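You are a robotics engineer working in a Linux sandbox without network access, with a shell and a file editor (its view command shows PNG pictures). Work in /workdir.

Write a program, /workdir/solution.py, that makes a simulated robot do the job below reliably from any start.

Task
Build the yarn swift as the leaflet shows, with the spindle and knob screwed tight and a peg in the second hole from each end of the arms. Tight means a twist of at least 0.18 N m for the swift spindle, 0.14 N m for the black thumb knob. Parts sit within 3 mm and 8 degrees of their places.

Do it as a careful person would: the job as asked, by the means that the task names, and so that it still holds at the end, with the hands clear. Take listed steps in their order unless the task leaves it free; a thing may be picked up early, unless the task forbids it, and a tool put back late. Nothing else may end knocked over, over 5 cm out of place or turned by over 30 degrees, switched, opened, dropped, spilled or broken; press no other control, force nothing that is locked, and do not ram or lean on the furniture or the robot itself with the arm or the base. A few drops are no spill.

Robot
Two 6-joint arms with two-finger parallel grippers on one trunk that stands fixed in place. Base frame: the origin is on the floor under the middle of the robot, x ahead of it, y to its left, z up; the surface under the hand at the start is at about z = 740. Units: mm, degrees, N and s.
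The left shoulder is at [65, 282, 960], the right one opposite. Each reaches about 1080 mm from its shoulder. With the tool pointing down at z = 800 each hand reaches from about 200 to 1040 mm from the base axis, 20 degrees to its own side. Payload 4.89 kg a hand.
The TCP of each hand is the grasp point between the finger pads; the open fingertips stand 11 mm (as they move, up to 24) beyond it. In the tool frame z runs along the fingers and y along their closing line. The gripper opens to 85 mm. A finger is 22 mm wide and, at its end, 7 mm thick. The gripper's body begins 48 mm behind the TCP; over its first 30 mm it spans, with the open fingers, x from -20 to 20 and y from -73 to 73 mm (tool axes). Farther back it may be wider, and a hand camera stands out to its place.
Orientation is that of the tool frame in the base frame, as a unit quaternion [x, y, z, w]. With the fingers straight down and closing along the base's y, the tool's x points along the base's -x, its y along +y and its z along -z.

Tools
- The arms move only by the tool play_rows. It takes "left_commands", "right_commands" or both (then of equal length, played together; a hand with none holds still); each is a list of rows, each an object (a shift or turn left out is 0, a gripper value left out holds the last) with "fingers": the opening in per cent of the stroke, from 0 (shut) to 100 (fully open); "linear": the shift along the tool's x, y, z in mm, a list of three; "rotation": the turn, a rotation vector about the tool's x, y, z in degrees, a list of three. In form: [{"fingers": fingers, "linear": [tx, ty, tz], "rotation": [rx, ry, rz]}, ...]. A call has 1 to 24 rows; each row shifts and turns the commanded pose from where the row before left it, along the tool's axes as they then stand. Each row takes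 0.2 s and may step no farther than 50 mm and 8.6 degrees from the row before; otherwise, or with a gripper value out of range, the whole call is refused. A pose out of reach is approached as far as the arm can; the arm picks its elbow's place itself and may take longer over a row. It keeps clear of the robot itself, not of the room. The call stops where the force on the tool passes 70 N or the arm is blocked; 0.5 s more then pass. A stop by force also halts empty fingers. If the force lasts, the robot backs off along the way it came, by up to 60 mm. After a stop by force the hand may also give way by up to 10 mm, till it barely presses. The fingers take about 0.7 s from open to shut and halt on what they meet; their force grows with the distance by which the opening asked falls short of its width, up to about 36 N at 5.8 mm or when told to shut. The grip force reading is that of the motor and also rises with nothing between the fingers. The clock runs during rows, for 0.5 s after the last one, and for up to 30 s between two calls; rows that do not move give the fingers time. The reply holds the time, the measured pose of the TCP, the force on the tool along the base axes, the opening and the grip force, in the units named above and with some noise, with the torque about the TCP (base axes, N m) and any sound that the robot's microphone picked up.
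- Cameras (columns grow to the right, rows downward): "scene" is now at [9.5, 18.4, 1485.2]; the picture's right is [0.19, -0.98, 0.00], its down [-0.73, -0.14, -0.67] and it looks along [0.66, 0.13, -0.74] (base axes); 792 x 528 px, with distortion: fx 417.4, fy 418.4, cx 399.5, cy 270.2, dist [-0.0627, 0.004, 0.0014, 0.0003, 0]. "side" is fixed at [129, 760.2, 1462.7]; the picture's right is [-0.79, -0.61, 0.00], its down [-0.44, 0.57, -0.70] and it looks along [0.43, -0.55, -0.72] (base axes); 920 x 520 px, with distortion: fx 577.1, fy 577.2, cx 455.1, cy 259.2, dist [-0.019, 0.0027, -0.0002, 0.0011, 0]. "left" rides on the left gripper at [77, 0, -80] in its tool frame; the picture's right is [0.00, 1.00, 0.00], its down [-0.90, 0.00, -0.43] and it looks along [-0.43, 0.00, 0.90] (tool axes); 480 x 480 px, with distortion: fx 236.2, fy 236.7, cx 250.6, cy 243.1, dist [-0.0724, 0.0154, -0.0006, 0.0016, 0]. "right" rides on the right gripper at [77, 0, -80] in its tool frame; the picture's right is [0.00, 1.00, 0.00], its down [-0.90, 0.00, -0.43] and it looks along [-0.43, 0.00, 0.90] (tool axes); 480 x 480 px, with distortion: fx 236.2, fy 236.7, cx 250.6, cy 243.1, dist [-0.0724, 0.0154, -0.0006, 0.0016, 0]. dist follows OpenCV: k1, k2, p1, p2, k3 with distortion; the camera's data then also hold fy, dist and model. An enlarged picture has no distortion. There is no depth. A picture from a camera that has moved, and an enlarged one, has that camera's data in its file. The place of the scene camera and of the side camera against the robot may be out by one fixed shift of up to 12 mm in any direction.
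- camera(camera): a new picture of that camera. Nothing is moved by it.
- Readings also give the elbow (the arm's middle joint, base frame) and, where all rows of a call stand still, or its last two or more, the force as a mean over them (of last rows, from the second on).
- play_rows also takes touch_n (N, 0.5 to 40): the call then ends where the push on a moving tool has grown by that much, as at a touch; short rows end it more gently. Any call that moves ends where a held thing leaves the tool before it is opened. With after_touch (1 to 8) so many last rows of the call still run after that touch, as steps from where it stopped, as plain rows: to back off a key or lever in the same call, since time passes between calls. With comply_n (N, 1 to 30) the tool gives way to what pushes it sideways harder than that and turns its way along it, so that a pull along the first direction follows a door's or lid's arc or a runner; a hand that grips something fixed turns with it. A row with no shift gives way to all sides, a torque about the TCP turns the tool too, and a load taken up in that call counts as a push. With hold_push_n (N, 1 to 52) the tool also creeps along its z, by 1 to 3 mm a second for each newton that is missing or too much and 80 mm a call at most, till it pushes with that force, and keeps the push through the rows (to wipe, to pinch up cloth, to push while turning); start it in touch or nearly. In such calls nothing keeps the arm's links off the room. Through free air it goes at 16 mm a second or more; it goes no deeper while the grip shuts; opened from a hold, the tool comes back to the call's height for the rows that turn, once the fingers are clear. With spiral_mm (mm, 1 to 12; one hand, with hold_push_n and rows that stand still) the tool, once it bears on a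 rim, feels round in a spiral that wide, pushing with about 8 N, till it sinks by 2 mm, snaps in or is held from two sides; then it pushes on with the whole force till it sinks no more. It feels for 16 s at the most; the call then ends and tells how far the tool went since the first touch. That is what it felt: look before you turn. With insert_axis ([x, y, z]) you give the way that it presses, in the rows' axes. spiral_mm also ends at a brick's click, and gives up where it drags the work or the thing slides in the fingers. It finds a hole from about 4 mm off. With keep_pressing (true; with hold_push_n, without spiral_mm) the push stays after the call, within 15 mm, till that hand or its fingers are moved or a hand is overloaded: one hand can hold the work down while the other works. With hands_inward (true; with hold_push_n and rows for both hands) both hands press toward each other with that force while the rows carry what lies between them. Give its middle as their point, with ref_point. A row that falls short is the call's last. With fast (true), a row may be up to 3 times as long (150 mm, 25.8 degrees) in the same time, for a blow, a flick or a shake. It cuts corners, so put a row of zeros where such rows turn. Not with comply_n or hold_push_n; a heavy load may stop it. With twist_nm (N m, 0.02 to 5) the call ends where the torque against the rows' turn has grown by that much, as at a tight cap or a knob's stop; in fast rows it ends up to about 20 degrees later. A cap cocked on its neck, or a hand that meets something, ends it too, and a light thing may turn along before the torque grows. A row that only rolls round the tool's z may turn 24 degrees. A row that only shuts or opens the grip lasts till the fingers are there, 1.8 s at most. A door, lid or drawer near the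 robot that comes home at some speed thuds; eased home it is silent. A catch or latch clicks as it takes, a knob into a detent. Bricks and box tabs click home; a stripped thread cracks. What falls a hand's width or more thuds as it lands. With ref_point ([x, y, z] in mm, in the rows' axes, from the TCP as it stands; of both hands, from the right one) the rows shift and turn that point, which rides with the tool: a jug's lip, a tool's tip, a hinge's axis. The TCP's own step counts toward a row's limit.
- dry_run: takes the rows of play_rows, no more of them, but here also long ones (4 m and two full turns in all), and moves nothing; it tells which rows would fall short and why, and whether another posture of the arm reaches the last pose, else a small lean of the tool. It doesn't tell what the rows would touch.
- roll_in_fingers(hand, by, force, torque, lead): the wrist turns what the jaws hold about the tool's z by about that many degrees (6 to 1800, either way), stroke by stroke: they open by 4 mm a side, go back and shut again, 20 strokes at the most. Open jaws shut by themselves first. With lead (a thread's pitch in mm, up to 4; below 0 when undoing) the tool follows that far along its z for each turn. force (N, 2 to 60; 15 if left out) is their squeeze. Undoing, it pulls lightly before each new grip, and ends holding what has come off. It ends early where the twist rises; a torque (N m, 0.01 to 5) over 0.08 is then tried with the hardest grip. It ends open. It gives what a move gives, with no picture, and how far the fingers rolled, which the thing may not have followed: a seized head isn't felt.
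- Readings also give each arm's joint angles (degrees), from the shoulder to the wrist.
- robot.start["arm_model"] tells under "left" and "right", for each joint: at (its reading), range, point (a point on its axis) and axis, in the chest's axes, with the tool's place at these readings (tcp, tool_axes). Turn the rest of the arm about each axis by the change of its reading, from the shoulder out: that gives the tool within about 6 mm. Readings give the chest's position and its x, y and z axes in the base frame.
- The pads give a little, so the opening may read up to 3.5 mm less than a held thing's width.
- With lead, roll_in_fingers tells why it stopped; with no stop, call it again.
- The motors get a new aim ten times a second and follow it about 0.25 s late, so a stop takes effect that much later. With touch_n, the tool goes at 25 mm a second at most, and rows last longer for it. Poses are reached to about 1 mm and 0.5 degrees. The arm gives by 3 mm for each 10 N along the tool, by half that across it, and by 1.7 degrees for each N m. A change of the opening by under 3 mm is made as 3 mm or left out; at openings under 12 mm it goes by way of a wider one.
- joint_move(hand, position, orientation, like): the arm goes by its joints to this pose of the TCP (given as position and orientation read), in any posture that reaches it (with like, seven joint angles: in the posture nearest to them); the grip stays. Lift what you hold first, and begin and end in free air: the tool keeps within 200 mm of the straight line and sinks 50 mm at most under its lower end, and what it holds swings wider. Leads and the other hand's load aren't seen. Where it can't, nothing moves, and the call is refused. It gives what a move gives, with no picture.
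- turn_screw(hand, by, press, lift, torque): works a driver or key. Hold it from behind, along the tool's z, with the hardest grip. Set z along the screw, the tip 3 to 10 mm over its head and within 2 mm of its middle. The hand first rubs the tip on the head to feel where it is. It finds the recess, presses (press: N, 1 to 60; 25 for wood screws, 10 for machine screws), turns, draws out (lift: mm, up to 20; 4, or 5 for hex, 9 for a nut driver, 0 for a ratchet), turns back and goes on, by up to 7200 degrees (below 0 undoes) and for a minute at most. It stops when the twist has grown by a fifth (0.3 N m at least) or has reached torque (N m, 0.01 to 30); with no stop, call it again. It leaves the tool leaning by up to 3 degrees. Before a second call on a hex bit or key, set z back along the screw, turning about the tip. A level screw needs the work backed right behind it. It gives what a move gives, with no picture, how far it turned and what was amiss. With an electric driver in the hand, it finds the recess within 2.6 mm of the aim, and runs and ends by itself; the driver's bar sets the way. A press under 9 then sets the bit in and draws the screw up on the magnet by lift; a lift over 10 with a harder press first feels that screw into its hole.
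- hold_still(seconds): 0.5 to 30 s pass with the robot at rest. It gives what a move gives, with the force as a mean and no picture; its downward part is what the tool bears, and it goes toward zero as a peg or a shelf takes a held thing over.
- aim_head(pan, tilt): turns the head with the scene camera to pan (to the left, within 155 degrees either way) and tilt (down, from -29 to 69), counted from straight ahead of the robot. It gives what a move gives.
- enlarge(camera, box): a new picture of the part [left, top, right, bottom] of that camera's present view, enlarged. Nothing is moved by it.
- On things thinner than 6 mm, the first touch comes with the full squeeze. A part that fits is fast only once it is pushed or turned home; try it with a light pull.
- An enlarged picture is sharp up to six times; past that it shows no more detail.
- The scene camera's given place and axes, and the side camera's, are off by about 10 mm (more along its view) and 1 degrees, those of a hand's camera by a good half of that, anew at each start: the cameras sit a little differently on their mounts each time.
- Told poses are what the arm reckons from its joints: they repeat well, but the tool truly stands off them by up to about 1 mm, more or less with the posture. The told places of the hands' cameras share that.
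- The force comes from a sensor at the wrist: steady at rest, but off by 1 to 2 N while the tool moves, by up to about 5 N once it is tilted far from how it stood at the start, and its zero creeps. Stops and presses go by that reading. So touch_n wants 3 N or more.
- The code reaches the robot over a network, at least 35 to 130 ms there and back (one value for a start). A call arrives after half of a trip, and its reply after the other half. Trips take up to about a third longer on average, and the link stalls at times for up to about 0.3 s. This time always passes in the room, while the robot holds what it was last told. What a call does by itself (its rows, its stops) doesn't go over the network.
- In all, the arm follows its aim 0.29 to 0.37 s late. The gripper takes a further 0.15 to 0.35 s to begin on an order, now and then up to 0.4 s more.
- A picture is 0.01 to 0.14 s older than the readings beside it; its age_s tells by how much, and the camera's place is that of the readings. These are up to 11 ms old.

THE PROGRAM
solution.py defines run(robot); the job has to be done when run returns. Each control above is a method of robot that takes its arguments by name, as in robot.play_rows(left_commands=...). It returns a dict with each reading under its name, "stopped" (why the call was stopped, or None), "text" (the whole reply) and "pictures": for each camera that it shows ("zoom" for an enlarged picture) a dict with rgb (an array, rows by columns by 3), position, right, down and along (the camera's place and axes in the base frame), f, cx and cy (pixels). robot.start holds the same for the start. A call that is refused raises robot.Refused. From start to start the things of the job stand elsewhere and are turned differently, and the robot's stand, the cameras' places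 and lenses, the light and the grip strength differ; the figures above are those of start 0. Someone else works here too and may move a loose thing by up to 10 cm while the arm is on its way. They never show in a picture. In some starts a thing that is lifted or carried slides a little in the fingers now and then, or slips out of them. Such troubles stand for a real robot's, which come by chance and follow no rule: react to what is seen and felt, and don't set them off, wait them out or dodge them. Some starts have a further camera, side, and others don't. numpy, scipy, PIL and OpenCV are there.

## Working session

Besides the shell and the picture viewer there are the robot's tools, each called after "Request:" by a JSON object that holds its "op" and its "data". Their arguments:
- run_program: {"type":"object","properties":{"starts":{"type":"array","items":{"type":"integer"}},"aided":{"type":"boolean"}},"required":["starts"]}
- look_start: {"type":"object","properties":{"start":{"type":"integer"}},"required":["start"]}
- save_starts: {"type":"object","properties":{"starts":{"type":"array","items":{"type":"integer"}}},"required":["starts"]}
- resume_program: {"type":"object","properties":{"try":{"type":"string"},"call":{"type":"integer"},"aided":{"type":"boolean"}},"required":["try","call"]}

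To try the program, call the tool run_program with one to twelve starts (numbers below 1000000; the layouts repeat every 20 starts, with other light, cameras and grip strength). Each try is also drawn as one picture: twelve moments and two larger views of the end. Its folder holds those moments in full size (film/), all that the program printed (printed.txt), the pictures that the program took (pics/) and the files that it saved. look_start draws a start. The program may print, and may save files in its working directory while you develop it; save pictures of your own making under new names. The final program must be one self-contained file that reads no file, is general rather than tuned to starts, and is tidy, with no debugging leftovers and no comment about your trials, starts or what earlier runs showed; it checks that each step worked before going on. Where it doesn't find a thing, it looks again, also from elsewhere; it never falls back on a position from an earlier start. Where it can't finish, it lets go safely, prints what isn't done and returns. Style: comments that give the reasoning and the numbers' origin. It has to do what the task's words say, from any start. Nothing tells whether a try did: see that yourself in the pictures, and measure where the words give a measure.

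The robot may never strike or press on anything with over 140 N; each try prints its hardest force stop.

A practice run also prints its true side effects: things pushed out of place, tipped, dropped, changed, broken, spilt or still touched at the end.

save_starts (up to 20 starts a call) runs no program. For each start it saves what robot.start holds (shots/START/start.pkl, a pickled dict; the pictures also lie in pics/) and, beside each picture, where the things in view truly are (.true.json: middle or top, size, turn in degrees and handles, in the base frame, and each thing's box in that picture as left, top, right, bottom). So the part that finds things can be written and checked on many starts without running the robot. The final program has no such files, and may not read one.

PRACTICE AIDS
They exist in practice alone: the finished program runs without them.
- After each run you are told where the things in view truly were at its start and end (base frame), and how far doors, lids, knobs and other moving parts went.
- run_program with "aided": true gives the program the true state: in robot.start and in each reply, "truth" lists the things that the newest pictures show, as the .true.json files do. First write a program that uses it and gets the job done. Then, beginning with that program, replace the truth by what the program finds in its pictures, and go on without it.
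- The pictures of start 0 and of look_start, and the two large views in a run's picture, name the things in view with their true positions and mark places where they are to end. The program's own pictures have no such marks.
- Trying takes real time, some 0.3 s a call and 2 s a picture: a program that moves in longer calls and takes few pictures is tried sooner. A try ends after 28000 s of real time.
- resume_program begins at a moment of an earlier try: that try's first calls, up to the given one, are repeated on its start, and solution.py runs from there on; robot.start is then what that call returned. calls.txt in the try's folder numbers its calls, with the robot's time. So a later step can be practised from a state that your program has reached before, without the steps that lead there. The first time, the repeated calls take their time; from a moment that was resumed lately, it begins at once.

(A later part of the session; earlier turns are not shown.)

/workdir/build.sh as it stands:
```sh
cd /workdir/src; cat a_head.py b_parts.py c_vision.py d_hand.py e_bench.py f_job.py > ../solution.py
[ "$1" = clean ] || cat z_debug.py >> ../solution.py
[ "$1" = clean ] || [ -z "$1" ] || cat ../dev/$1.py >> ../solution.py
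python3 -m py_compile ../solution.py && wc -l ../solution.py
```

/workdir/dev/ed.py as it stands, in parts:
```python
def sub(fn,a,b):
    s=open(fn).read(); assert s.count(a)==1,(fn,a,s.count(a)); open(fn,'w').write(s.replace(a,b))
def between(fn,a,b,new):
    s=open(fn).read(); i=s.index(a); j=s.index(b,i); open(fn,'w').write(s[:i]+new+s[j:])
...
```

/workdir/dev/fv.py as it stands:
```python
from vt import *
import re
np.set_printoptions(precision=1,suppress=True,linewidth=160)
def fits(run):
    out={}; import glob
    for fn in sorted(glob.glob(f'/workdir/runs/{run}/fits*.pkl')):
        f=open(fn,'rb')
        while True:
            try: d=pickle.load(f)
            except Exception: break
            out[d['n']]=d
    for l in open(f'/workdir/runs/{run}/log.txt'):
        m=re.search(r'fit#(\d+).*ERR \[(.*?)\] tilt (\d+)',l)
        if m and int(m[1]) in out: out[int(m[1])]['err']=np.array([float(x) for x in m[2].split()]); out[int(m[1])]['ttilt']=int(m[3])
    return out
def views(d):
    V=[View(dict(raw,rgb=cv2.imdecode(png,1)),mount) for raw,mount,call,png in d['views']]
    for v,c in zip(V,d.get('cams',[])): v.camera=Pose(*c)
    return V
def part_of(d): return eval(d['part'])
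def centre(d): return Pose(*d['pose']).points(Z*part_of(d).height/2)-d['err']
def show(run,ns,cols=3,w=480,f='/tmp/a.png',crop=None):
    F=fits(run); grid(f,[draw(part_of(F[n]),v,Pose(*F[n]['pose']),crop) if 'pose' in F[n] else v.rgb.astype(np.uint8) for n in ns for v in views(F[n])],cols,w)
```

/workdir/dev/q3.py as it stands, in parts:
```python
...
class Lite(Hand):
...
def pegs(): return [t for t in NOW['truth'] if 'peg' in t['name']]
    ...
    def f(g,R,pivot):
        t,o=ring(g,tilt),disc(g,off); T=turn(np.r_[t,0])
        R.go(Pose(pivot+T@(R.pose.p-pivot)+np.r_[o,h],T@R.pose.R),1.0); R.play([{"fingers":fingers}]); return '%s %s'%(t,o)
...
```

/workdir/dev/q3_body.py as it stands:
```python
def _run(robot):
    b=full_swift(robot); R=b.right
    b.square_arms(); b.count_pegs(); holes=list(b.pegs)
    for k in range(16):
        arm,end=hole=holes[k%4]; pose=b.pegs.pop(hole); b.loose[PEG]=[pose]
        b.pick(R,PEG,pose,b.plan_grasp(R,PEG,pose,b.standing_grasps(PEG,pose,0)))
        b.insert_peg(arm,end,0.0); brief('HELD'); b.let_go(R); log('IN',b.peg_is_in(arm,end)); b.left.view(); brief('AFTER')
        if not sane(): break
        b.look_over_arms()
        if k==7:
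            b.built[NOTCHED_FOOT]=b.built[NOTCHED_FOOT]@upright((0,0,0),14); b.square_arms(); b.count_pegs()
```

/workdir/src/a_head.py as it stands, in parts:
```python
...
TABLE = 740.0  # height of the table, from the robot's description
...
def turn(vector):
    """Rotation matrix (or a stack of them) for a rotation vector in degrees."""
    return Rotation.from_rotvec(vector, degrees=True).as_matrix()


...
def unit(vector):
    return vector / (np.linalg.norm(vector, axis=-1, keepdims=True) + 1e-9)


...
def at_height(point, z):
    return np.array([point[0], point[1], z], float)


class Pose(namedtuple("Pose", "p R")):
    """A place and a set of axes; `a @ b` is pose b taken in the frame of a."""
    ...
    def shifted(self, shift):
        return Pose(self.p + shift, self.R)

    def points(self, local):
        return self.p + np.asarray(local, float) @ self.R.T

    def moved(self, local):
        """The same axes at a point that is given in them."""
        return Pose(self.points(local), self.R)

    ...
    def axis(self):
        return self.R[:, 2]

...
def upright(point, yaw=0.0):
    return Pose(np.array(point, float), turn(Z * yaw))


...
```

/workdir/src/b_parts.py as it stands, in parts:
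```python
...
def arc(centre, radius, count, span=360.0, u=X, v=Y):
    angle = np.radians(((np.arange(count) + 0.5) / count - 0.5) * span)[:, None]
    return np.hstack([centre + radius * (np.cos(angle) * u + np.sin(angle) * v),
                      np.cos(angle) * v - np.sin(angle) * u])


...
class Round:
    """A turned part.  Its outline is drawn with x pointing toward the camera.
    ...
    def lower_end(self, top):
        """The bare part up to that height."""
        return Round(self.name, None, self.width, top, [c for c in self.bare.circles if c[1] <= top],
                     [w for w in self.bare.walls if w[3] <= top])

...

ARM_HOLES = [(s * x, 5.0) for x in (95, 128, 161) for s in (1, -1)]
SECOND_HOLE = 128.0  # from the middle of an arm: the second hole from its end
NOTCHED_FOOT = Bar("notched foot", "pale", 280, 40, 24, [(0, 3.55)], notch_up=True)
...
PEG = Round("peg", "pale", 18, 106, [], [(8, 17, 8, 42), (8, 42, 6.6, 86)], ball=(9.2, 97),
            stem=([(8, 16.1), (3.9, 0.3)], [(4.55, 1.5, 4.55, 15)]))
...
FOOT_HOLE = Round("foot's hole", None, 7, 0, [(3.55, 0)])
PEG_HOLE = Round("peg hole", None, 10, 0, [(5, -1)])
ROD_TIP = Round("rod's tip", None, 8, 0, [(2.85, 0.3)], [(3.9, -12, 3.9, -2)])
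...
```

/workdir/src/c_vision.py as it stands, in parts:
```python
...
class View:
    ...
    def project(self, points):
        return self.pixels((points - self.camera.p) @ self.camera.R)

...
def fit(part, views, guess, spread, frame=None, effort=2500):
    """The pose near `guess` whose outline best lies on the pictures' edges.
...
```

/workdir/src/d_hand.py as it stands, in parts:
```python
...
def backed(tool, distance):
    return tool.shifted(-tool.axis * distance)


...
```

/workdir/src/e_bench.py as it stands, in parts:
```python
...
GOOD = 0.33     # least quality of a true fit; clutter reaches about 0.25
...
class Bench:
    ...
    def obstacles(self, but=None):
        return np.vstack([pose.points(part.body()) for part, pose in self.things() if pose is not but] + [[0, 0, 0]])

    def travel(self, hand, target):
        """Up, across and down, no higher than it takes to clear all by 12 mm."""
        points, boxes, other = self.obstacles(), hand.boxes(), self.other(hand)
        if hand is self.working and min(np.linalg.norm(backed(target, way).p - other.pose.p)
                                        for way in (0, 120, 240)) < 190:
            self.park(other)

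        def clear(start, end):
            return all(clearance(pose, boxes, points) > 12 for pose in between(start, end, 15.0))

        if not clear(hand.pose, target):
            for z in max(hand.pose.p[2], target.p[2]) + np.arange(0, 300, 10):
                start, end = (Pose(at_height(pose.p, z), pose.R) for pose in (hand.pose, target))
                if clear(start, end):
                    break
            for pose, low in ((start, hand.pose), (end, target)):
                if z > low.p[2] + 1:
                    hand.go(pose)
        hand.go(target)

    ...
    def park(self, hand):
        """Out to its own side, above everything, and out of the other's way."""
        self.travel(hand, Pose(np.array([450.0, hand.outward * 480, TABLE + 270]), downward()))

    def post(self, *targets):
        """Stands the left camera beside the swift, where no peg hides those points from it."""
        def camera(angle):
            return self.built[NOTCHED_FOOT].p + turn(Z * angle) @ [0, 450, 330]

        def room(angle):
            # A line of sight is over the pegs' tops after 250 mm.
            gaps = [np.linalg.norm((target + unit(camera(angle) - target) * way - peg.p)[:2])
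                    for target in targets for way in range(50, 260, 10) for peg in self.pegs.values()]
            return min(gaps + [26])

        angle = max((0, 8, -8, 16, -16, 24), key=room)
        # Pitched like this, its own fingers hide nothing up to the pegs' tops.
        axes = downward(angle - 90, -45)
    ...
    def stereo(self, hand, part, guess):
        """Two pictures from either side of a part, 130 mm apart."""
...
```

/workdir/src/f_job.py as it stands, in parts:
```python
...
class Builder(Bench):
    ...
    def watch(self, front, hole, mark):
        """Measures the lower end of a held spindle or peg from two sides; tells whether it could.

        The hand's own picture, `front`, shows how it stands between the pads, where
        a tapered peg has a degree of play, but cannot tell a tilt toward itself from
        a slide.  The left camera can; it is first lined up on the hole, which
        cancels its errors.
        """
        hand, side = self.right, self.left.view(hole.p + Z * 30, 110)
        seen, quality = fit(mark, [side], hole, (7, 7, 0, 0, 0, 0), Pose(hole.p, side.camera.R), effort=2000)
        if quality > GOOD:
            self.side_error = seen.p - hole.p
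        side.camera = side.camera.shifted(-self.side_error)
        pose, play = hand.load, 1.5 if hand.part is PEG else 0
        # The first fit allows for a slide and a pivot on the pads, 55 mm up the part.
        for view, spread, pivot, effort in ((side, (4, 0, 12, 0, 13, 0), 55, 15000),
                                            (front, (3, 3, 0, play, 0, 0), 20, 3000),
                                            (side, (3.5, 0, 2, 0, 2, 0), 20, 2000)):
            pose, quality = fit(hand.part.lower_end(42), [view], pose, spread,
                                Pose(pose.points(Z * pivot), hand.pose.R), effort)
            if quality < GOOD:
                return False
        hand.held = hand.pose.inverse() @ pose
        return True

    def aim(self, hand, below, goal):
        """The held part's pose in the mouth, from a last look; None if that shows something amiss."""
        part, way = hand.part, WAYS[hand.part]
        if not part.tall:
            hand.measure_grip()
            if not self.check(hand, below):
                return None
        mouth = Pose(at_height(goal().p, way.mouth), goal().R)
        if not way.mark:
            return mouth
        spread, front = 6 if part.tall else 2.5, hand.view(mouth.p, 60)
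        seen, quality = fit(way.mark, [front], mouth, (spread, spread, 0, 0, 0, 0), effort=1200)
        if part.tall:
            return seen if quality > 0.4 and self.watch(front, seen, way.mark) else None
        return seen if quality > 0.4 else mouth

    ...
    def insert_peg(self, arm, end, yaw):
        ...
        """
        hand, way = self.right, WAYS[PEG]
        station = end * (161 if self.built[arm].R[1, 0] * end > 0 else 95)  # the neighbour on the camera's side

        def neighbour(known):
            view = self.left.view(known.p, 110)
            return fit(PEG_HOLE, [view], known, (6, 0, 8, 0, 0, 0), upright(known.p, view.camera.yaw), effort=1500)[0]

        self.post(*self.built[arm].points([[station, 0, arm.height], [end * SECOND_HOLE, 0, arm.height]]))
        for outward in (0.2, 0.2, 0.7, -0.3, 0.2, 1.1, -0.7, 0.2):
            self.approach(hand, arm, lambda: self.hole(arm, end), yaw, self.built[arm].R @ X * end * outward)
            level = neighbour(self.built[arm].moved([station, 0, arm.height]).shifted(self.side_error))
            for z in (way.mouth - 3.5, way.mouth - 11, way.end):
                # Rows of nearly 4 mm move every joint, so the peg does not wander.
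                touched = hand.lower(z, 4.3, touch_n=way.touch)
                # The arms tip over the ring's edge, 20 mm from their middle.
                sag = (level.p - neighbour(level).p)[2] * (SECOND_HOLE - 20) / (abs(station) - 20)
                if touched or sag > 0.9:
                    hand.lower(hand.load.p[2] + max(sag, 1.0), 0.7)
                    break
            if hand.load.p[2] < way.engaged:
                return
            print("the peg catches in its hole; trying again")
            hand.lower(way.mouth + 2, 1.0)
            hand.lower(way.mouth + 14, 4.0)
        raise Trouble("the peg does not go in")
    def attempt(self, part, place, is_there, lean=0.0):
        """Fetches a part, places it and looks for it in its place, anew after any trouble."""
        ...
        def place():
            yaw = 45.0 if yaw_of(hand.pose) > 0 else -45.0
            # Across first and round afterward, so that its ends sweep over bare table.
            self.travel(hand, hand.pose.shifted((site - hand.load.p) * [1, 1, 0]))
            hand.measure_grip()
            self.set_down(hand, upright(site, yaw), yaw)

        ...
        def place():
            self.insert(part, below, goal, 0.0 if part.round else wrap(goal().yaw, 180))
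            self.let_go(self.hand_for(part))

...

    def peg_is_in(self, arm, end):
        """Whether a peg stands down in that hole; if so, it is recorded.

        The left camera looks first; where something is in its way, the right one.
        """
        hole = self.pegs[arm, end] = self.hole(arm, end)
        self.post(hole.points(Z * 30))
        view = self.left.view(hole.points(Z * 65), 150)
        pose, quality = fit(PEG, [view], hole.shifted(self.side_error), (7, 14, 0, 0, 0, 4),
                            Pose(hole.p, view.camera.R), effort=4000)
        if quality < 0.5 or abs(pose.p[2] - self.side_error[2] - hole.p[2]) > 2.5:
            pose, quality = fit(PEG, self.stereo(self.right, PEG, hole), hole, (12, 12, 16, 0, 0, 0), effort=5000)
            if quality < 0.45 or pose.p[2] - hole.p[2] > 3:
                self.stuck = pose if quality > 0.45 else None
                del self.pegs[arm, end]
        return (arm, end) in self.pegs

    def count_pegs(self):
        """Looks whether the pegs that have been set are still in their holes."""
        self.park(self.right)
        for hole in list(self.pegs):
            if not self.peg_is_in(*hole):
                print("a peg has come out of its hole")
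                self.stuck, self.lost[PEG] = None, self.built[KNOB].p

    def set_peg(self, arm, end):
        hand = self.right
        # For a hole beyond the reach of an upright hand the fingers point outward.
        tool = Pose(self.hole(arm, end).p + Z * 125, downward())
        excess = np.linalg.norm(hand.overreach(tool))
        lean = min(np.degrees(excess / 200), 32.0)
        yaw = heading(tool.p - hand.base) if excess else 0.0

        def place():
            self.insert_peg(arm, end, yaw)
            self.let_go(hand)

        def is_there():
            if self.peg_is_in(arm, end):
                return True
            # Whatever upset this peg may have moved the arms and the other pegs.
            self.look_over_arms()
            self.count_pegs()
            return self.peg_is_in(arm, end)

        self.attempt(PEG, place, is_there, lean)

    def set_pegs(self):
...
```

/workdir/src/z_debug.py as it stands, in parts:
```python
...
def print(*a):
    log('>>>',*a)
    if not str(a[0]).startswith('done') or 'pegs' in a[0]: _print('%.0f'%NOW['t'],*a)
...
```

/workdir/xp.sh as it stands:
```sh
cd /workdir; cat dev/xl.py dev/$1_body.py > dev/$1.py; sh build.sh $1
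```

```bash
cd /workdir/dev && cat vt.py | head -40; cat > w13.py <<'E'
from fv import *
F=fits('037_start4')
ims=[]
for n in (79,93,107,131,145,159,180,222):
    d=F[n]; v=views(d)[0]; p=Pose(*d['pose'])
    u,w=v.project(p.p); u,w=int(u),int(w); s=70
    im=v.rgb.astype(np.uint8)[max(w-s,0):w+s,max(u-s,0):u+s]
    im=cv2.resize(im,(420,420),interpolation=cv2.INTER_CUBIC)
    im=np.clip(im.astype(float)*200/np.percentile(im,95),0,255).astype(np.uint8)
    for r,z,c in ((5,-1,(255,0,0)),(6,0,(0,0,255))):
        P=p.points(arc(Z*z,r,24)[:,:3]); U,W=v.project(P)
        for a,b in zip(U,W): cv2.circle(im,(int((a-u+s+.5)*3),int((b-w+s+.5)*3)),1,c,-1)
    cv2.putText(im,str(n),(5,20),0,0.7,(255,255,0),2); ims.append(im)
cv2.imwrite('/tmp/a.png',np.vstack([np.hstack(ims[:4]),np.hstack(ims[4:])])[...,::-1])
E
python3 w13.py
```

```text
import sys,time,pickle,os
from ds import *
exec(''.join(open('/workdir/src/'+f).read() for f in ('a_head.py','b_parts.py','c_vision.py','d_hand.py')))
KEY={'notched':NOTCHED_FOOT,'cross':CROSS_FOOT,'pale':PALE_ARM,'dark':DARK_ARM,'spacer':SPACER,'ring':RING,'washer':WASHER,'knob':KNOB,'spindle':SPINDLE,'peg':PEG}
def truth(T,k): return [t for t in T if k+' ' in t['name']+' ']
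def tpose(t,part): return upright(np.array(t['centre'])-Z*part.height/2,t['yaw'])
def draw(part,view,pose,crop=None):
    im=view.rgb.astype(np.uint8).copy(); s=2; im=cv2.resize(im,None,fx=s,fy=s,interpolation=cv2.INTER_CUBIC)
    o=visible_outline(part,view,pose); ax=pose.R[None]
    if part.round: ax=facing(view,pose.p[None],ax)
    u,v=view.place(o[:,:3],pose.p[None],ax); m,_=edge_match(part,o,view,pose.p[None],pose.R[None],(0.6,))
    for a,b,c in zip(u[0],v[0],m[0]): cv2.circle(im,(int((a+.5)*s*16-8),int((b+.5)*s*16-8)),28,(0,255,0) if c>.5 else (255,0,0),-1,cv2.LINE_AA,4)
    if crop:
        cu,cv=(u.min()+u.max())/2*s,(v.min()+v.max())/2*s; r=max(np.ptp(u),np.ptp(v))*s*0.65
        im=cv2.getRectSubPix(im,(int(2*r),int(2*r)),(float(cu),float(cv)))
    return im
def mounts(s):
    return pickle.load(open('/tmp/mounts.pkl','rb'))[s]
```

View /tmp/a.png

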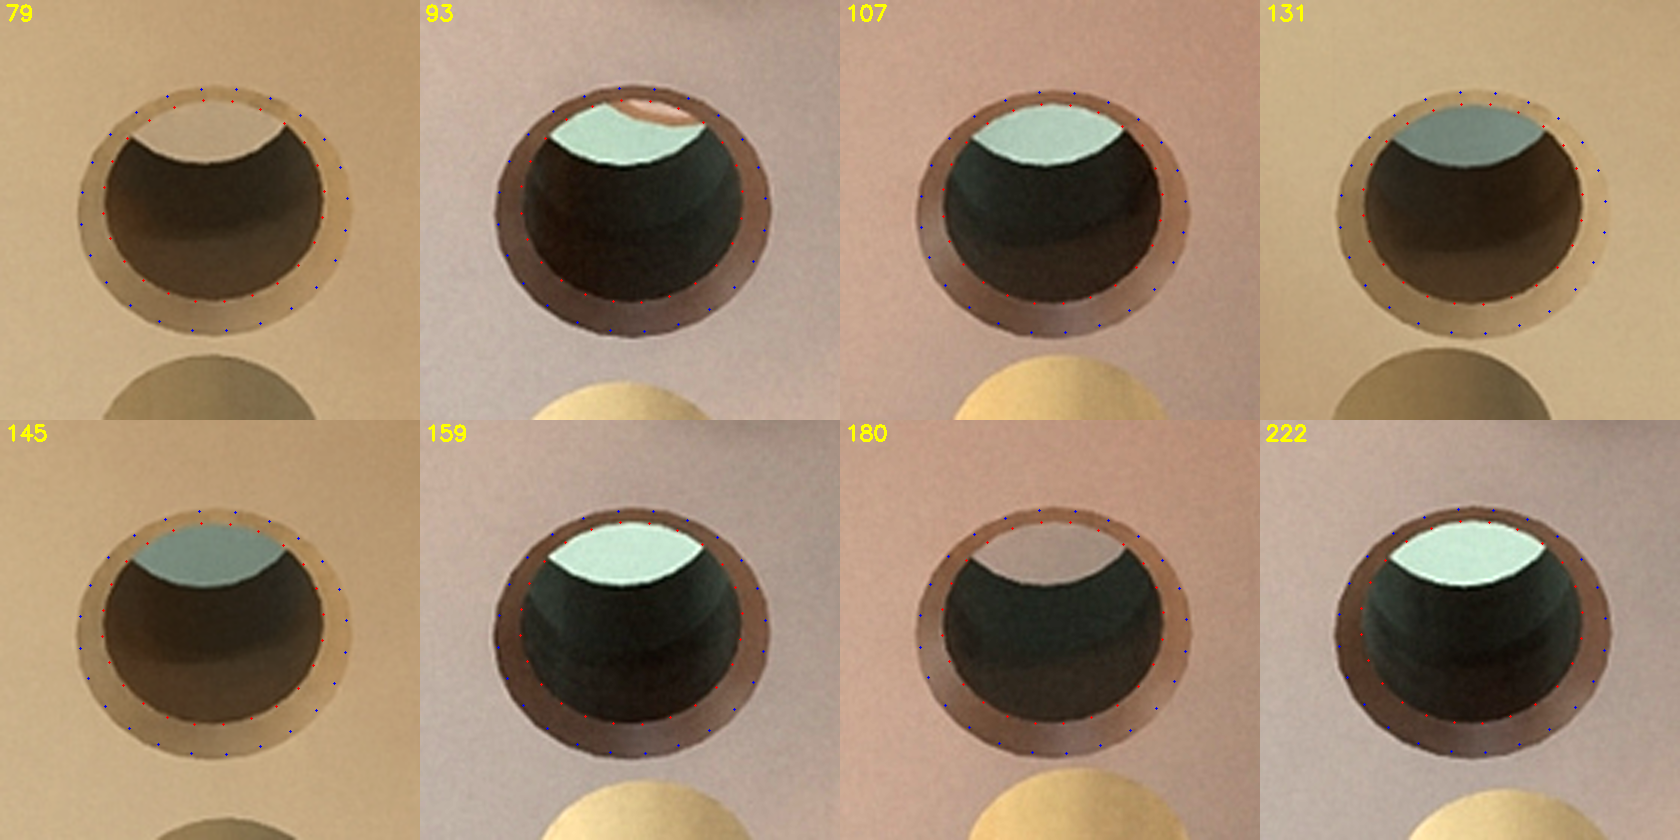

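```bash
cd /workdir/dev && grep -E "watch|land|held" ../runs/037_start4/log.txt | cut -c1-150 | tail -42; cat > w14.py <<'E'
from fv import *
F=fits('037_start4')
HOLE=Round('h',None,12,0,[(5,-1.2),(6.2,0)])
ns=sorted(F); ims=[]
for n in ns:
    if F[n]['who']=='aim':
        hole=Pose(*F[n]['pose']); 
        d=F[n+1]; v0=views(d)[0]; old=Pose(*d['pose'])
        new,q=fit(HOLE,[v0],old,(2,2,0,0,0,0),Pose(old.p,v0.camera.R),effort=500)
        d2=F[n+5]
        if d2['who']!='neighbour': continue
        v=views(d2)[0]
        h,qh=fit(HOLE,[v],old,(2,2,0,0,0,0),Pose(old.p,v.camera.R),effort=500)
        g=upright(old.p+Z*8)
        p,qp=fit(PEG.lower_end(42),[v],g,(2,0,2,0,2,0),upright(g.p+Z*20),effort=1500)
        r=v.camera.R[:,0]*np.sign(v.camera.R[0,0])
        print(n,hole.p,'new-old %.2f q %.2f'%((new.p-old.p)@r,q),'later %.2f q %.2f'%((h.p-old.p)@r,qh),'peg-hole %.2f'%((p.p-h.p)@r),'tilt %.1f q %.2f'%(p.axis[0]*57.3,qp), 'dist %.0f'%np.linalg.norm(v.camera.p-old.p))
        if n in (145,159,180,222):
          for m in (n+1,n+5,n+6):
            v=views(F[m])[0]
            u,w=v.project(old.p+Z*8); u,w=int(u),int(w); s=40
            im=v.rgb.astype(np.uint8)[max(w-s,0):w+s,max(u-s,0):u+s]
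            im=cv2.resize(im,(320,320),interpolation=cv2.INTER_CUBIC)
            im=np.clip(im.astype(float)*200/np.percentile(im,95),0,255).astype(np.uint8)
            for r_,z,c in ((5,-1,(255,0,0)),(6.2,0,(0,0,255))):
                P=old.points(arc(Z*z,r_,16)[:,:3]); U,W=v.project(P)
                for a,b in zip(U,W): cv2.circle(im,(int((a-u+s+.5)*4),int((b-w+s+.5)*4)),1,c,-1)
            ims.append(im[::-1,::-1])
cv2.imwrite('/tmp/a.png',np.vstack([np.hstack(ims[k::3]) for k in range(3)])[...,::-1])
E
python3 w14.py
```

```text
1589.1 c351   fit#146 watch peg hole q 0.55 [483.1 -99.3 830.2] tilt 0.0 yaw 0.0 d [-2.2 -0.4  1.2] | ERR [-1.4 -0.8]
1589.1 c351   fit#147 watch peg q 0.70 [486.  -99.4 853.5] tilt 0.1 yaw 0.0 d [-0.2  0.  -0.1] | ERR [ 0.1 -0.4 -0.5] tilt 0
1589.1 c351   fit#148 watch peg q 0.72 [486.  -99.1 853.5] tilt 0.1 yaw 0.0 d [-0.   0.3 -0. ] | ERR [ 0.1 -0.1 -0.5] tilt 0
1589.1 c351   fit#149 watch peg q 0.69 [486.1 -99.1 853.6] tilt 0.1 yaw 0.0 d [0.1 0.  0.1] | ERR [ 0.2 -0.1 -0.4] tilt 0
1589.1 c351   held [ 0.6  0.3 70.5] axis [-0.6 -0.1]
1595.4 c356        land off [-0.1  0.1 -0.2]
1620.2 c385   fit#160 watch peg hole q 0.48 [665.6 -95.9 829.8] tilt 0.0 yaw 0.0 d [-2.5 -0.3  0.8] | ERR [-3.1 -0.6]
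1620.2 c385   fit#161 watch peg q 0.69 [667.7 -96.  853.2] tilt 0.2 yaw 0.0 d [-0.3 -0.   0.1] | ERR [ 0.9 -0.1  0.2] tilt 0
1620.2 c385   fit#162 watch peg q 0.68 [667.1 -95.9 853.2] tilt 0.2 yaw -0.0 d [-0.5  0.   0. ] | ERR [0.3 0.1 0.2] tilt 0
1620.2 c385   fit#163 watch peg q 0.69 [667.7 -95.9 853.2] tilt 0.2 yaw -0.0 d [ 0.6 -0.   0. ] | ERR [0.8 0.1 0.2] tilt 0
1620.2 c385   held [ 0.   0.  69.5] axis [-0.2  0.2]
1628.6 c392        land off [-0.2  0.1  0.1]
1635.4 c401   fit#167 watch peg hole q 0.49 [665.6 -95.9 829.8] tilt 0.0 yaw 0.0 d [-2.4 -0.3  0.8] | ERR [-3.  -0.6]
1635.4 c401   fit#168 watch peg q 0.69 [667.4 -95.9 853.2] tilt 0.2 yaw -0.0 d [-0.2  0.  -0.3] | ERR [0.6 0.1 0.2] tilt 0
1635.4 c401   fit#169 watch peg q 0.69 [667.1 -95.7 853.2] tilt 0.2 yaw -0.0 d [-0.3  0.3  0. ] | ERR [0.3 0.3 0.2] tilt 0
1635.4 c401   fit#170 watch peg q 0.68 [667.4 -95.7 853.3] tilt 0.1 yaw -0.0 d [ 0.3 -0.   0.1] | ERR [0.5 0.3 0.3] tilt 0
1635.4 c401   held [ 0.3  0.3 69.7] axis [-0.1  0.1]
1640.7 c405        land off [-0.2  0.1  0.5]
1664.0 c433   fit#181 watch peg hole q 0.64 [480.5  80.2 829.8] tilt 0.0 yaw 0.0 d [-1.7 -0.3  0.8] | ERR [-0.9  0.9]
1664.0 c433   fit#182 watch peg q 0.70 [480.8  80.5 853.3] tilt 0.3 yaw 0.0 d [-0.6  0.  -0.2] | ERR [0.  0.4 0.3] tilt 0
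1664.0 c433   fit#183 watch peg q 0.69 [480.8  80.7 853.3] tilt 0.3 yaw -0.0 d [-0.   0.1  0. ] | ERR [-0.   0.7  0.3] tilt 0
1664.0 c433   fit#184 watch peg q 0.70 [480.8  80.7 853.4] tilt 0.3 yaw 0.0 d [ 0.1 -0.   0.1] | ERR [0.1 0.7 0.4] tilt 0
1664.0 c433   held [ 1.6  0.1 69.9] axis [-0.3  0.1]
1669.3 c437        land off [-0.   0.2 -0.2]
1694.4 c467   fit#195 watch peg hole q 0.71 [663.4  83.3 829.6] tilt 0.0 yaw 0.0 d [-1.4 -0.2  0.6] | ERR [-2.1  0.8]
1694.4 c467   fit#196 watch peg q 0.72 [663.4  83.4 854.2] tilt 0.9 yaw 0.0 d [-1.4  0.  -0. ] | ERR [ 0.1 -0.1  0.2] tilt 1
1694.4 c467   fit#197 watch peg q 0.73 [663.3  82.7 854.2] tilt 0.9 yaw -0.0 d [-0.1 -0.6 -0. ] | ERR [0.  0.2 0.2] tilt 1
1694.4 c467   fit#198 watch peg q 0.74 [663.6  82.7 853.9] tilt 0.7 yaw -0.0 d [ 0.2  0.  -0.2] | ERR [ 0.   0.2 -0.1] tilt 1
1694.4 c467   held [ 0.9 -0.6 70.6] axis [-0.4  1. ]
1704.0 c475        land off [-0.2 -0.4  0.1]
1728.3 c504   fit#209 watch peg hole q 0.61 [482.4 -98.7 830.3] tilt 0.0 yaw 0.0 d [-2.4 -0.5  1.3] | ERR [-2.1 -0.2]
1728.3 c504   fit#210 watch peg q 0.69 [485.1 -98.9 853.1] tilt 0.4 yaw -0.0 d [-0.   0.  -0.9] | ERR [ 0.4 -0.2 -0.9] tilt 1
1728.3 c504   fit#211 watch peg q 0.72 [485.2 -98.3 853.1] tilt 0.6 yaw -0.0 d [0.1 0.6 0. ] | ERR [ 0.4  0.2 -0.9] tilt 1
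1728.3 c504   fit#212 watch peg q 0.68 [485.3 -98.3 853.3] tilt 0.6 yaw -0.0 d [ 0.  -0.   0.2] | ERR [ 0.4  0.2 -0.7] tilt 1
1728.3 c504   held [-0.3  0.6 70.9] axis [ 0.2 -0.2]
1736.8 c511        land off [-0.1  0.1  0.7]
1762.1 c541   fit#223 watch peg hole q 0.53 [664.8 -96.5 830. ] tilt 0.0 yaw 0.0 d [-2.6 -0.4  1. ] | ERR [-2.3  0.4]
1762.1 c541   fit#224 watch peg q 0.69 [667.6 -96.1 853.2] tilt 0.3 yaw 0.0 d [-0.1  0.  -0.6] | ERR [ 0.8  0.7 -0.8] tilt 1
1762.1 c541   fit#225 watch peg q 0.72 [667.1 -95.6 853.2] tilt 0.6 yaw 0.0 d [-0.5  0.5 -0. ] | ERR [ 0.3  0.9 -0.8] tilt 1
1762.1 c541   fit#226 watch peg q 0.68 [667.5 -95.6 853.3] tilt 0.6 yaw 0.0 d [ 0.4 -0.   0.2] | ERR [ 0.7  0.9 -0.7] tilt 1
1762.1 c541   held [ 1.   0.5 70.7] axis [-0.5 -0.3]
1768.4 c546        land off [-0.2  0.1  0.2]
9 [683.2  60.9 829. ] new-old 0.02 q 0.53 later 0.01 q 0.51 peg-hole 0.14 tilt 0.1 q 0.70 dist 474
23 [467.  -75.8 829. ] new-old 0.01 q 0.51 later 0.08 q 0.52 peg-hole 0.06 tilt 0.0 q 0.69 dist 568
37 [ 642.9 -115.9  829. ] new-old 0.35 q 0.38 later 0.39 q 0.36 peg-hole -0.35 tilt -0.3 q 0.60 dist 624
51 [507.1 101.3 829. ] new-old 0.03 q 0.62 later 0.03 q 0.62 peg-hole -0.19 tilt 0.1 q 0.58 dist 434
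65 [683.4  60.9 829. ] new-old 0.02 q 0.53 later 0.05 q 0.53 peg-hole 0.16 tilt 0.1 q 0.70 dist 474
79 [466.5 -75.4 829. ] new-old -0.00 q 0.52 later -0.10 q 0.52 peg-hole -0.19 tilt 0.0 q 0.68 dist 567
93 [ 642.2 -116.5  829. ] new-old 0.01 q 0.41 later 0.03 q 0.37 peg-hole 0.21 tilt -0.4 q 0.60 dist 623
107 [507.2 100.8 829. ] new-old 0.02 q 0.62 later 0.00 q 0.61 peg-hole -0.25 tilt 0.1 q 0.60 dist 434
131 [664.7  83.5 829. ] new-old -0.02 q 0.57 later -0.07 q 0.54 peg-hole 0.33 tilt -0.1 q 0.71 dist 451
145 [485.3 -98.9 829. ] new-old -0.04 q 0.52 later -0.15 q 0.54 peg-hole -0.47 tilt 0.2 q 0.67 dist 612
159 [668.1 -95.6 829. ] new-old 0.32 q 0.39 later 0.23 q 0.39 peg-hole -0.43 tilt -0.3 q 0.60 dist 608
166 [667.9 -95.6 829. ] new-old 0.24 q 0.40 later -0.43 q 0.40 peg-hole 0.44 tilt 0.0 q 0.59 dist 608
180 [482.2  80.5 829. ] new-old -0.07 q 0.60 later -0.04 q 0.61 peg-hole 0.07 tilt -0.3 q 0.65 dist 456
194 [664.8  83.5 829. ] new-old 0.00 q 0.57 later -0.20 q 0.55 peg-hole 0.27 tilt -0.1 q 0.71 dist 451
208 [484.8 -98.2 829. ] new-old -0.01 q 0.53 later -0.21 q 0.52 peg-hole -0.38 tilt 0.2 q 0.66 dist 611
222 [667.5 -96.2 829. ] new-old 0.21 q 0.42 later 0.08 q 0.39 peg-hole -0.64 tilt 0.0 q 0.59 dist 608
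```

View /tmp/a.png

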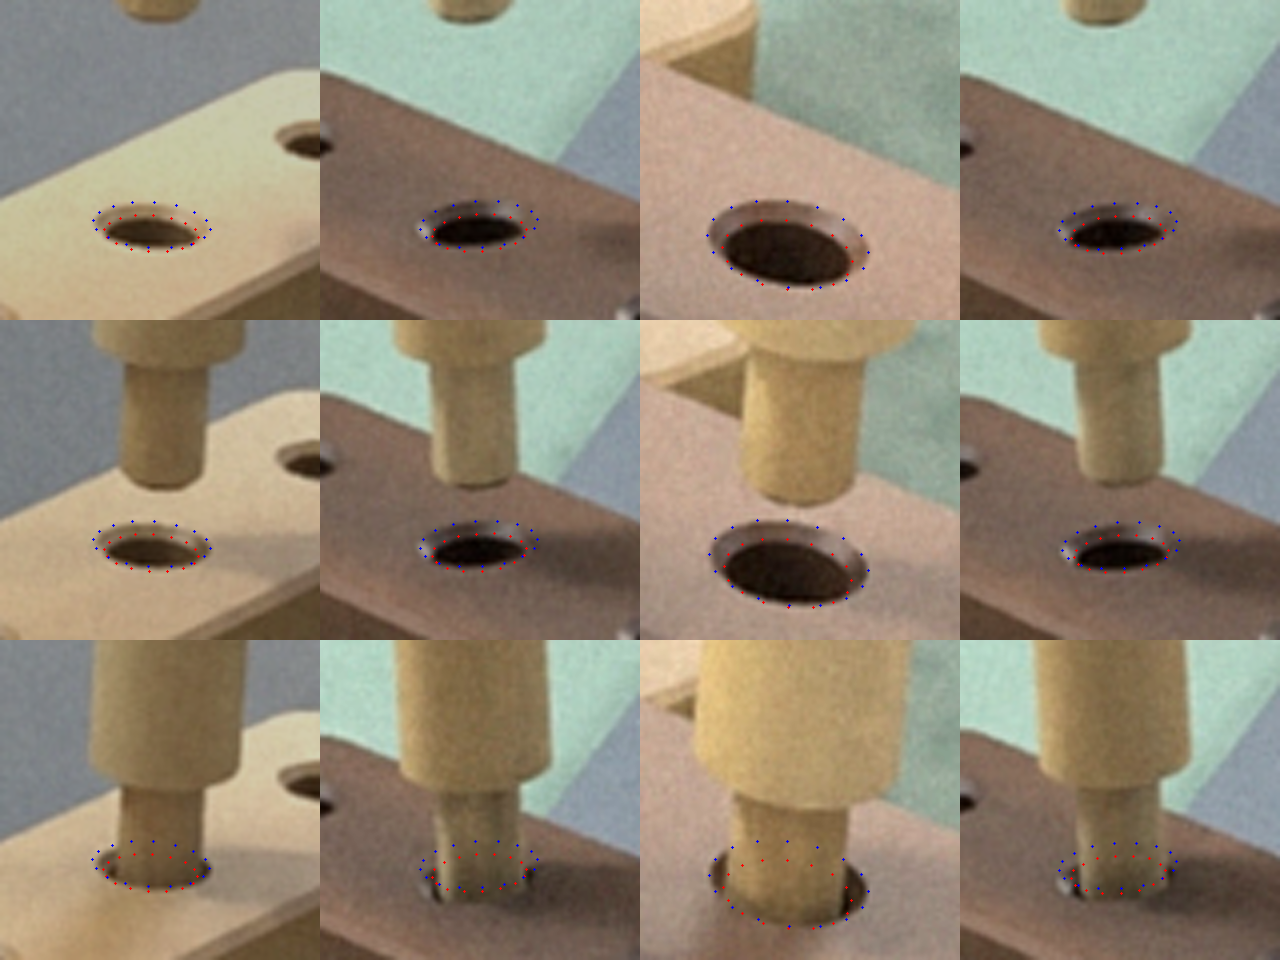

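```bash
cd /workdir/dev && cat ed.py && cat > e20.py <<'E'
from ed import *
sub(P,'''ARM_HOLES = [''','''class Countersunk(Round):
    """A hole with a 45 degree chamfer, whose near rim hides its bore from a low camera."""

    def __init__(self, name, bore, chamfer):
        super().__init__(name, None, bore, 0, [(bore / 2, -chamfer), (bore / 2 + chamfer, 0)])
        self.rim = bore / 2 + chamfer

    def contains(self, points):
        depth = -points[..., 2]
        return (depth > 0) & (np.hypot(points[..., 0], points[..., 1]) > self.rim - depth + 0.1)


ARM_HOLES = [''')
sub(P,'PEG_HOLE = Round("peg hole", None, 10, 0, [(5, -1)])','PEG_HOLE = Countersunk("peg hole", 10, 1.2)')
sub(B,'''    def travel(self, hand, target):
        """Up, across and down, no higher than it takes to clear all by 12 mm."""
        points, boxes, other = self.obstacles(), hand.boxes(), self.other(hand)
        if hand is self.working and min(np.linalg.norm(backed(target, way).p - other.pose.p)
                                        for way in (0, 120, 240)) < 190:
            self.park(other)
''','''    def travel(self, hand, target):
        """Takes a hand to a pose; the other one first makes way, if it is near."""
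        other = self.other(hand)
        if min(np.linalg.norm(backed(pose, way).p - other.pose.p)
               for pose in between(hand.pose, target, 30.0) for way in (0, 120, 240)) < 190:
            self.park(other)
        self.cross(hand, target)

    def cross(self, hand, target):
        """Up, across and down, no higher than it takes to clear all by 12 mm."""
        points, boxes = self.obstacles(), hand.boxes()
''')
sub(B,'self.travel(hand, Pose(np.array([450.0','self.cross(hand, Pose(np.array([450.0')
sub(B,'''        def camera(angle):
            return self.built[NOTCHED_FOOT].p + turn(Z * angle) @ [0, 450, 330]

        def room(angle):
            # A line of sight is over the pegs' tops after 250 mm.
            gaps = [np.linalg.norm((target + unit(camera(angle) - target) * way - peg.p)[:2])
                    for target in targets for way in range(50, 260, 10) for peg in self.pegs.values()]
            return min(gaps + [26])
''','''        def camera(angle):
            if targets:  # as close as the right hand allows: nearly 4 pixels to the mm
                return at_height(targets[0], TABLE) + turn(Z * angle) @ [0, 330, 295]
            return self.built[NOTCHED_FOOT].p + turn(Z * angle) @ [0, 450, 330]

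        def room(angle):
            gaps = [np.linalg.norm(target + unit(camera(angle) - target) * way - peg.points(Z * height))
                    for target in targets for way in range(80, 260, 10)
                    for peg in self.pegs.values() for height in (60, 80, 97)]
            return min(gaps + [24])
''')
sub(J,'''        # The first fit allows for a slide and a pivot on the pads, 55 mm up the part.
''','''        # The first fit allows for a slide and a pivot on the pads, 55 mm up the part.
        # With its height known, the sharper picture has the last word on its place.
''')
sub(J,'''(side, (3.5, 0, 2, 0, 2, 0), 20, 2000)):''','''(side, (3.5, 0, 2, 0, 2, 0), 20, 2000),
                                            (front, (1.2, 1, 0, 0, 0, 0), 20, 300)):''')
sub(J,'''[[station, 0, arm.height], [end * SECOND_HOLE, 0, arm.height]]''','''[[end * SECOND_HOLE, 0, arm.height], [station, 0, arm.height]]''')
sub(J,'(0.2, 0.2, 0.7, -0.3, 0.2, 1.1, -0.7, 0.2)','(0.25, 0.35, 0.7, -0.3, 0.25, 1.1, -0.7, 0.25)')
sub(J,'(way.mouth - 3.5, way.mouth - 11, way.end)','(way.mouth - 4.2, way.mouth - 8, way.mouth - 11.6, way.end)')
E
python3 e20.py; cat > w15.py <<'E'
from fv import *
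F=fits('037_start4')
ns=sorted(F)
for n in ns:
    if F[n]['who']=='aim':
        front=views(F[n])[0]; hole0=Pose(*F[n]['pose'])
        hole,qf=fit(PEG_HOLE,[front],hole0,(6,6,0,0,0,0),effort=1200)
        side=views(F[n+1])[0]
        seen,q=fit(PEG_HOLE,[side],hole,(7,7,0,0,0,0),Pose(hole.p,side.camera.R),effort=2000)
        side.camera=side.camera.shifted(hole.p-seen.p); old=Pose(*F[n+4]['pose']); pose=old; R=Pose(*F[n+4]['frame']).R; out=[]
        for view, spread, pivot, effort in ((side, (4, 0, 12, 0, 13, 0), 55, 5000),(front, (3, 3, 0, 1.5, 0, 0), 20, 3000),(side, (3.5, 0, 2, 0, 2, 0), 20, 2000),(front, (1.2, 1, 0, 0, 0, 0), 20, 300)):
            pose,_=fit(PEG.lower_end(42),[view],pose,spread,Pose(pose.points(Z*pivot),R),effort); out.append(pose.p-old.p)
        s=''
        lv=None
        for m in range(n+5,n+9):
            if F[m]['who']!='neighbour': break
            v=views(F[m])[0]; k=lv or Pose(*F[m]['guess'])
            p,qq=fit(PEG_HOLE,[v],k,(6,0,8,0,0,0),upright(k.p,v.camera.yaw),effort=1500); lv=lv or p; s+=' %.2f(%.2f)'%((lv.p-p.p)[2],qq)
        print(n,hole.p[:2],'dh',hole.p-hole0.p,'q %.2f %.2f'%(qf,q),'side',out[2],'front',out[3],s)
E
python3 w15.py
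```

```text
def sub(fn,a,b):
    s=open(fn).read(); assert s.count(a)==1,(fn,a,s.count(a)); open(fn,'w').write(s.replace(a,b))
def between(fn,a,b,new):
    s=open(fn).read(); i=s.index(a); j=s.index(b,i); open(fn,'w').write(s[:i]+new+s[j:])
A,P,V,H,B,J,D=['/workdir/src/'+f+'.py' for f in ('a_head','b_parts','c_vision','d_hand','e_bench','f_job','z_debug')]
9 [683.3  60.9] dh [0.1 0.  0. ] q 0.55 0.51 side [ 0.  -0.1 -0. ] front [-0.  -0.1 -0. ]  0.00(0.57) 0.00(0.57) -0.00(0.57) -0.01(0.57)
23 [467.1 -75.7] dh [0.1 0.  0. ] q 0.49 0.52 side [ 0.  -0.  -0.1] front [-0.1 -0.  -0.1]  0.00(0.54) -0.01(0.53) 0.02(0.54) 0.02(0.53)
37 [ 642.9 -115.9] dh [0. 0. 0.] q 0.60 0.37 side [-0.5 -0.1  0.2] front [-0.7 -0.1  0.2]  0.00(0.40) -0.01(0.40) 0.01(0.39) -0.01(0.38)
51 [507.2 101.3] dh [0. 0. 0.] q 0.52 0.61 side [-0.  -0.  -0.2] front [-0.  -0.  -0.2]  0.00(0.64) 0.07(0.68) 0.08(0.71) 0.25(0.70)
65 [683.4  60.9] dh [0.1 0.  0. ] q 0.55 0.51 side [ 0. -0. -0.] front [-0. -0. -0.]  0.00(0.57) -0.04(0.58) 0.10(0.56) -0.03(0.58)
79 [466.6 -75.4] dh [0.1 0.  0. ] q 0.47 0.53 side [ 0.   0.  -0.1] front [-0.2  0.  -0.1]  0.00(0.55) -0.03(0.55) -0.12(0.55) -0.03(0.55)
93 [ 642.2 -116.4] dh [0.1 0.  0. ] q 0.60 0.40 side [-0.4 -0.2 -0.1] front [-0.6 -0.2 -0.1]  0.00(0.39) -0.07(0.41) -0.13(0.37) 0.11(0.40)
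107 [507.3 100.9] dh [0. 0. 0.] q 0.53 0.60 side [-0.  -0.1 -0. ] front [-0.  -0.1 -0. ]  0.00(0.63) 0.01(0.65) 0.17(0.70) 0.29(0.70)
131 [664.7  83.5] dh [0.1 0.  0. ] q 0.50 0.55 side [ 0.1 -0.1 -0.1] front [ 0.2 -0.1 -0.1]  0.00(0.60) -0.03(0.59) 0.04(0.58) 0.01(0.60)
145 [485.3 -98.8] dh [0.1 0.  0. ] q 0.55 0.55 side [ 0.1 -0.   0.1] front [-0.2 -0.   0.1]  0.00(0.52) 0.08(0.50) 0.06(0.50) 0.10(0.49)
159 [668.1 -95.6] dh [0. 0. 0.] q 0.62 0.39 side [-0.3 -0.  -0.1] front [-0.5 -0.  -0.1]  0.00(0.41) 1.25(0.42)
166 [668.  -95.6] dh [0. 0. 0.] q 0.62 0.39 side [-0.2  0.  -0.1] front [-0.3  0.  -0.1]  0.00(0.41) -0.05(0.45) -0.05(0.45) -0.15(0.49)
180 [482.2  80.5] dh [0.1 0.  0. ] q 0.54 0.60 side [ 0.1 -0.  -0.1] front [-0.1 -0.  -0.1]  0.00(0.66) -0.01(0.69) -0.03(0.65) -0.02(0.66)
194 [664.9  83.5] dh [0.1 0.  0. ] q 0.52 0.57 side [ 0.1 -0.  -0.1] front [ 0.1 -0.  -0.1]  0.00(0.59) 0.03(0.58) 0.09(0.58) -0.17(0.60)
208 [484.9 -98.2] dh [0.1 0.  0. ] q 0.55 0.52 side [ 0.1 -0.   0.3] front [-0.3 -0.   0.3]  0.00(0.53) 0.24(0.50) 0.17(0.50) 0.21(0.50)
222 [667.5 -96.1] dh [0. 0. 0.] q 0.63 0.42 side [-0.2  0.   0.1] front [-0.6  0.   0.1]  0.00(0.41) 0.81(0.46) -2.12(0.49) 0.61(0.49)
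```

```bash
cd /workdir/dev && cat > e21.py <<'E'
from ed import *
sub(J,'return seen if quality > 0.4 and self.watch','return seen if quality > GOOD and self.watch')
sub(J,'if touched or sag > 0.9:','if touched or abs(sag) > 0.8:')
between(J,'    def peg_is_in(','    def count_pegs(','''    def peg_is_in(self, arm, end):
        """Whether a peg stands down in that hole, and at rest; if so, it is recorded.

        The left camera looks first; where something is in its way, the right one.
        """
        hole = self.pegs[arm, end] = self.hole(arm, end)
        self.post(hole.points(Z * 30))
        tops = []
        for _ in range(8):
            view = self.left.view(hole.points(Z * 65), 150)
            pose, quality = fit(PEG, [view], hole.shifted(self.side_error), (7, 14, 0, 0, 0, 6),
                                Pose(hole.p, view.camera.R), effort=4000)
            tops.append(pose.points(Z * PEG.height))
            if quality < 0.5 or len(tops) > 1 and np.linalg.norm(tops[-1] - tops[-2]) < 0.7:
                break
        else:  # it goes on rocking, and only a new grip will calm it
            self.stuck = self.pegs.pop((arm, end))
            return False
        if quality < 0.5 or abs(pose.p[2] - self.side_error[2] - hole.p[2]) > 2.5 or pose.tilt > 3:
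            pose, quality = fit(PEG, self.stereo(self.right, PEG, hole), hole, (10, 10, 16, 14, 14, 0),
                                hole.moved(Z * 16), effort=20000)
            if quality < 0.5 or pose.p[2] - hole.p[2] > 3 or pose.tilt > 5:
                self.stuck = pose if quality > 0.5 else None
                del self.pegs[arm, end]
        return (arm, end) in self.pegs

''')
sub(J,'''        self.attempt(PEG, place, is_there, lean)
''','''        if PEG not in self.lost or not self.peg_is_in(arm, end):
            self.attempt(PEG, place, is_there, lean)
''')
E
python3 e21.py; cd ..; sed -i 's/range(16)/range(20)/' dev/q3_body.py; sh xp.sh q3
```

```text
2043 ../solution.py
```

Request:
{"op": "resume_program", "data": {"try": "023_start4", "call": 887, "aided": true}}

```text
start 4: the program ran to its end; ended at 2076 s after 849 calls; force stops 0; side effects: none; picture: runs/038_start4/film.png
truly, at the start (base frame, mm): notched swift foot middle [577.0, 71.0, 752.0], turned -180.0 degrees; swift cross foot middle [508.0, 221.0, 758.0], turned -15.0 degrees; wooden spacer middle [471.0, -400.0, 757.0], turned 170.0 degrees; nylon bearing ring middle [390.0, -301.0, 750.0], turned 23.0 degrees; brass washer middle [517.0, -267.0, 750.0], turned 63.0 degrees; pale swift arm middle [549.0, 375.0, 755.0], turned -15.0 degrees; dark swift arm middle [529.0, 298.0, 755.0], turned -15.0 degrees; yarn peg middle [651.0, -277.0, 800.0], turned -99.0 degrees; yarn peg middle [639.0, -351.0, 800.0], turned -99.0 degrees; yarn peg middle [626.0, -425.0, 800.0], turned -99.0 degrees; yarn peg middle [547.0, -412.0, 800.0], turned -99.0 degrees; swift spindle middle [572.0, -264.0, 801.0], turned -99.0 degrees; black thumb knob middle [389.0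, -401.0, 756.0], turned -137.0 degrees; parts board middle [525.0, -332.0, 754.0], turned -99.0 degrees; leaflet middle [865.0, 72.0, 873.0], turned -83.0 degrees; parts board middle [529.0, 298.0, 743.0], turned -105.0 degrees
truly, at the end (base frame, mm): notched swift foot middle [575.0, -8.0, 752.0], turned -147.0 degrees; swift cross foot middle [575.0, -8.0, 752.0], turned -56.0 degrees; wooden spacer middle [575.0, -8.0, 791.0], turned 162.0 degrees; nylon bearing ring middle [575.0, -8.0, 806.0], turned 31.0 degrees; brass washer middle [575.0, -8.0, 833.0], turned 74.0 degrees; pale swift arm middle [574.0, -8.0, 820.0], turned 45.0 degrees; dark swift arm middle [574.0, -8.0, 820.0], turned -43.0 degrees; yarn peg middle [664.0, 84.0, 866.0], turned -94.0 degrees; yarn peg middle [481.0, 80.0, 866.0], turned -90.0 degrees; yarn peg middle [484.0, -99.0, 866.0], turned -91.0 degrees; yarn peg middle [668.0, -96.0, 866.0], turned -76.0 degrees; swift spindle middle [575.0, -8.0, 796.0], turned -125.0 degrees; black thumb knob middle [575.0, -8.0, 849.0], turned -114.0 degrees; leaflet middle [865.0, 72.0, 873.0], turned -83.0 degrees; parts board middle [529.0, 298.0, 743.0], turned -105.0 degrees; parts board middle [525.0, -332.0, 754.0], turned -99.0 degrees
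```

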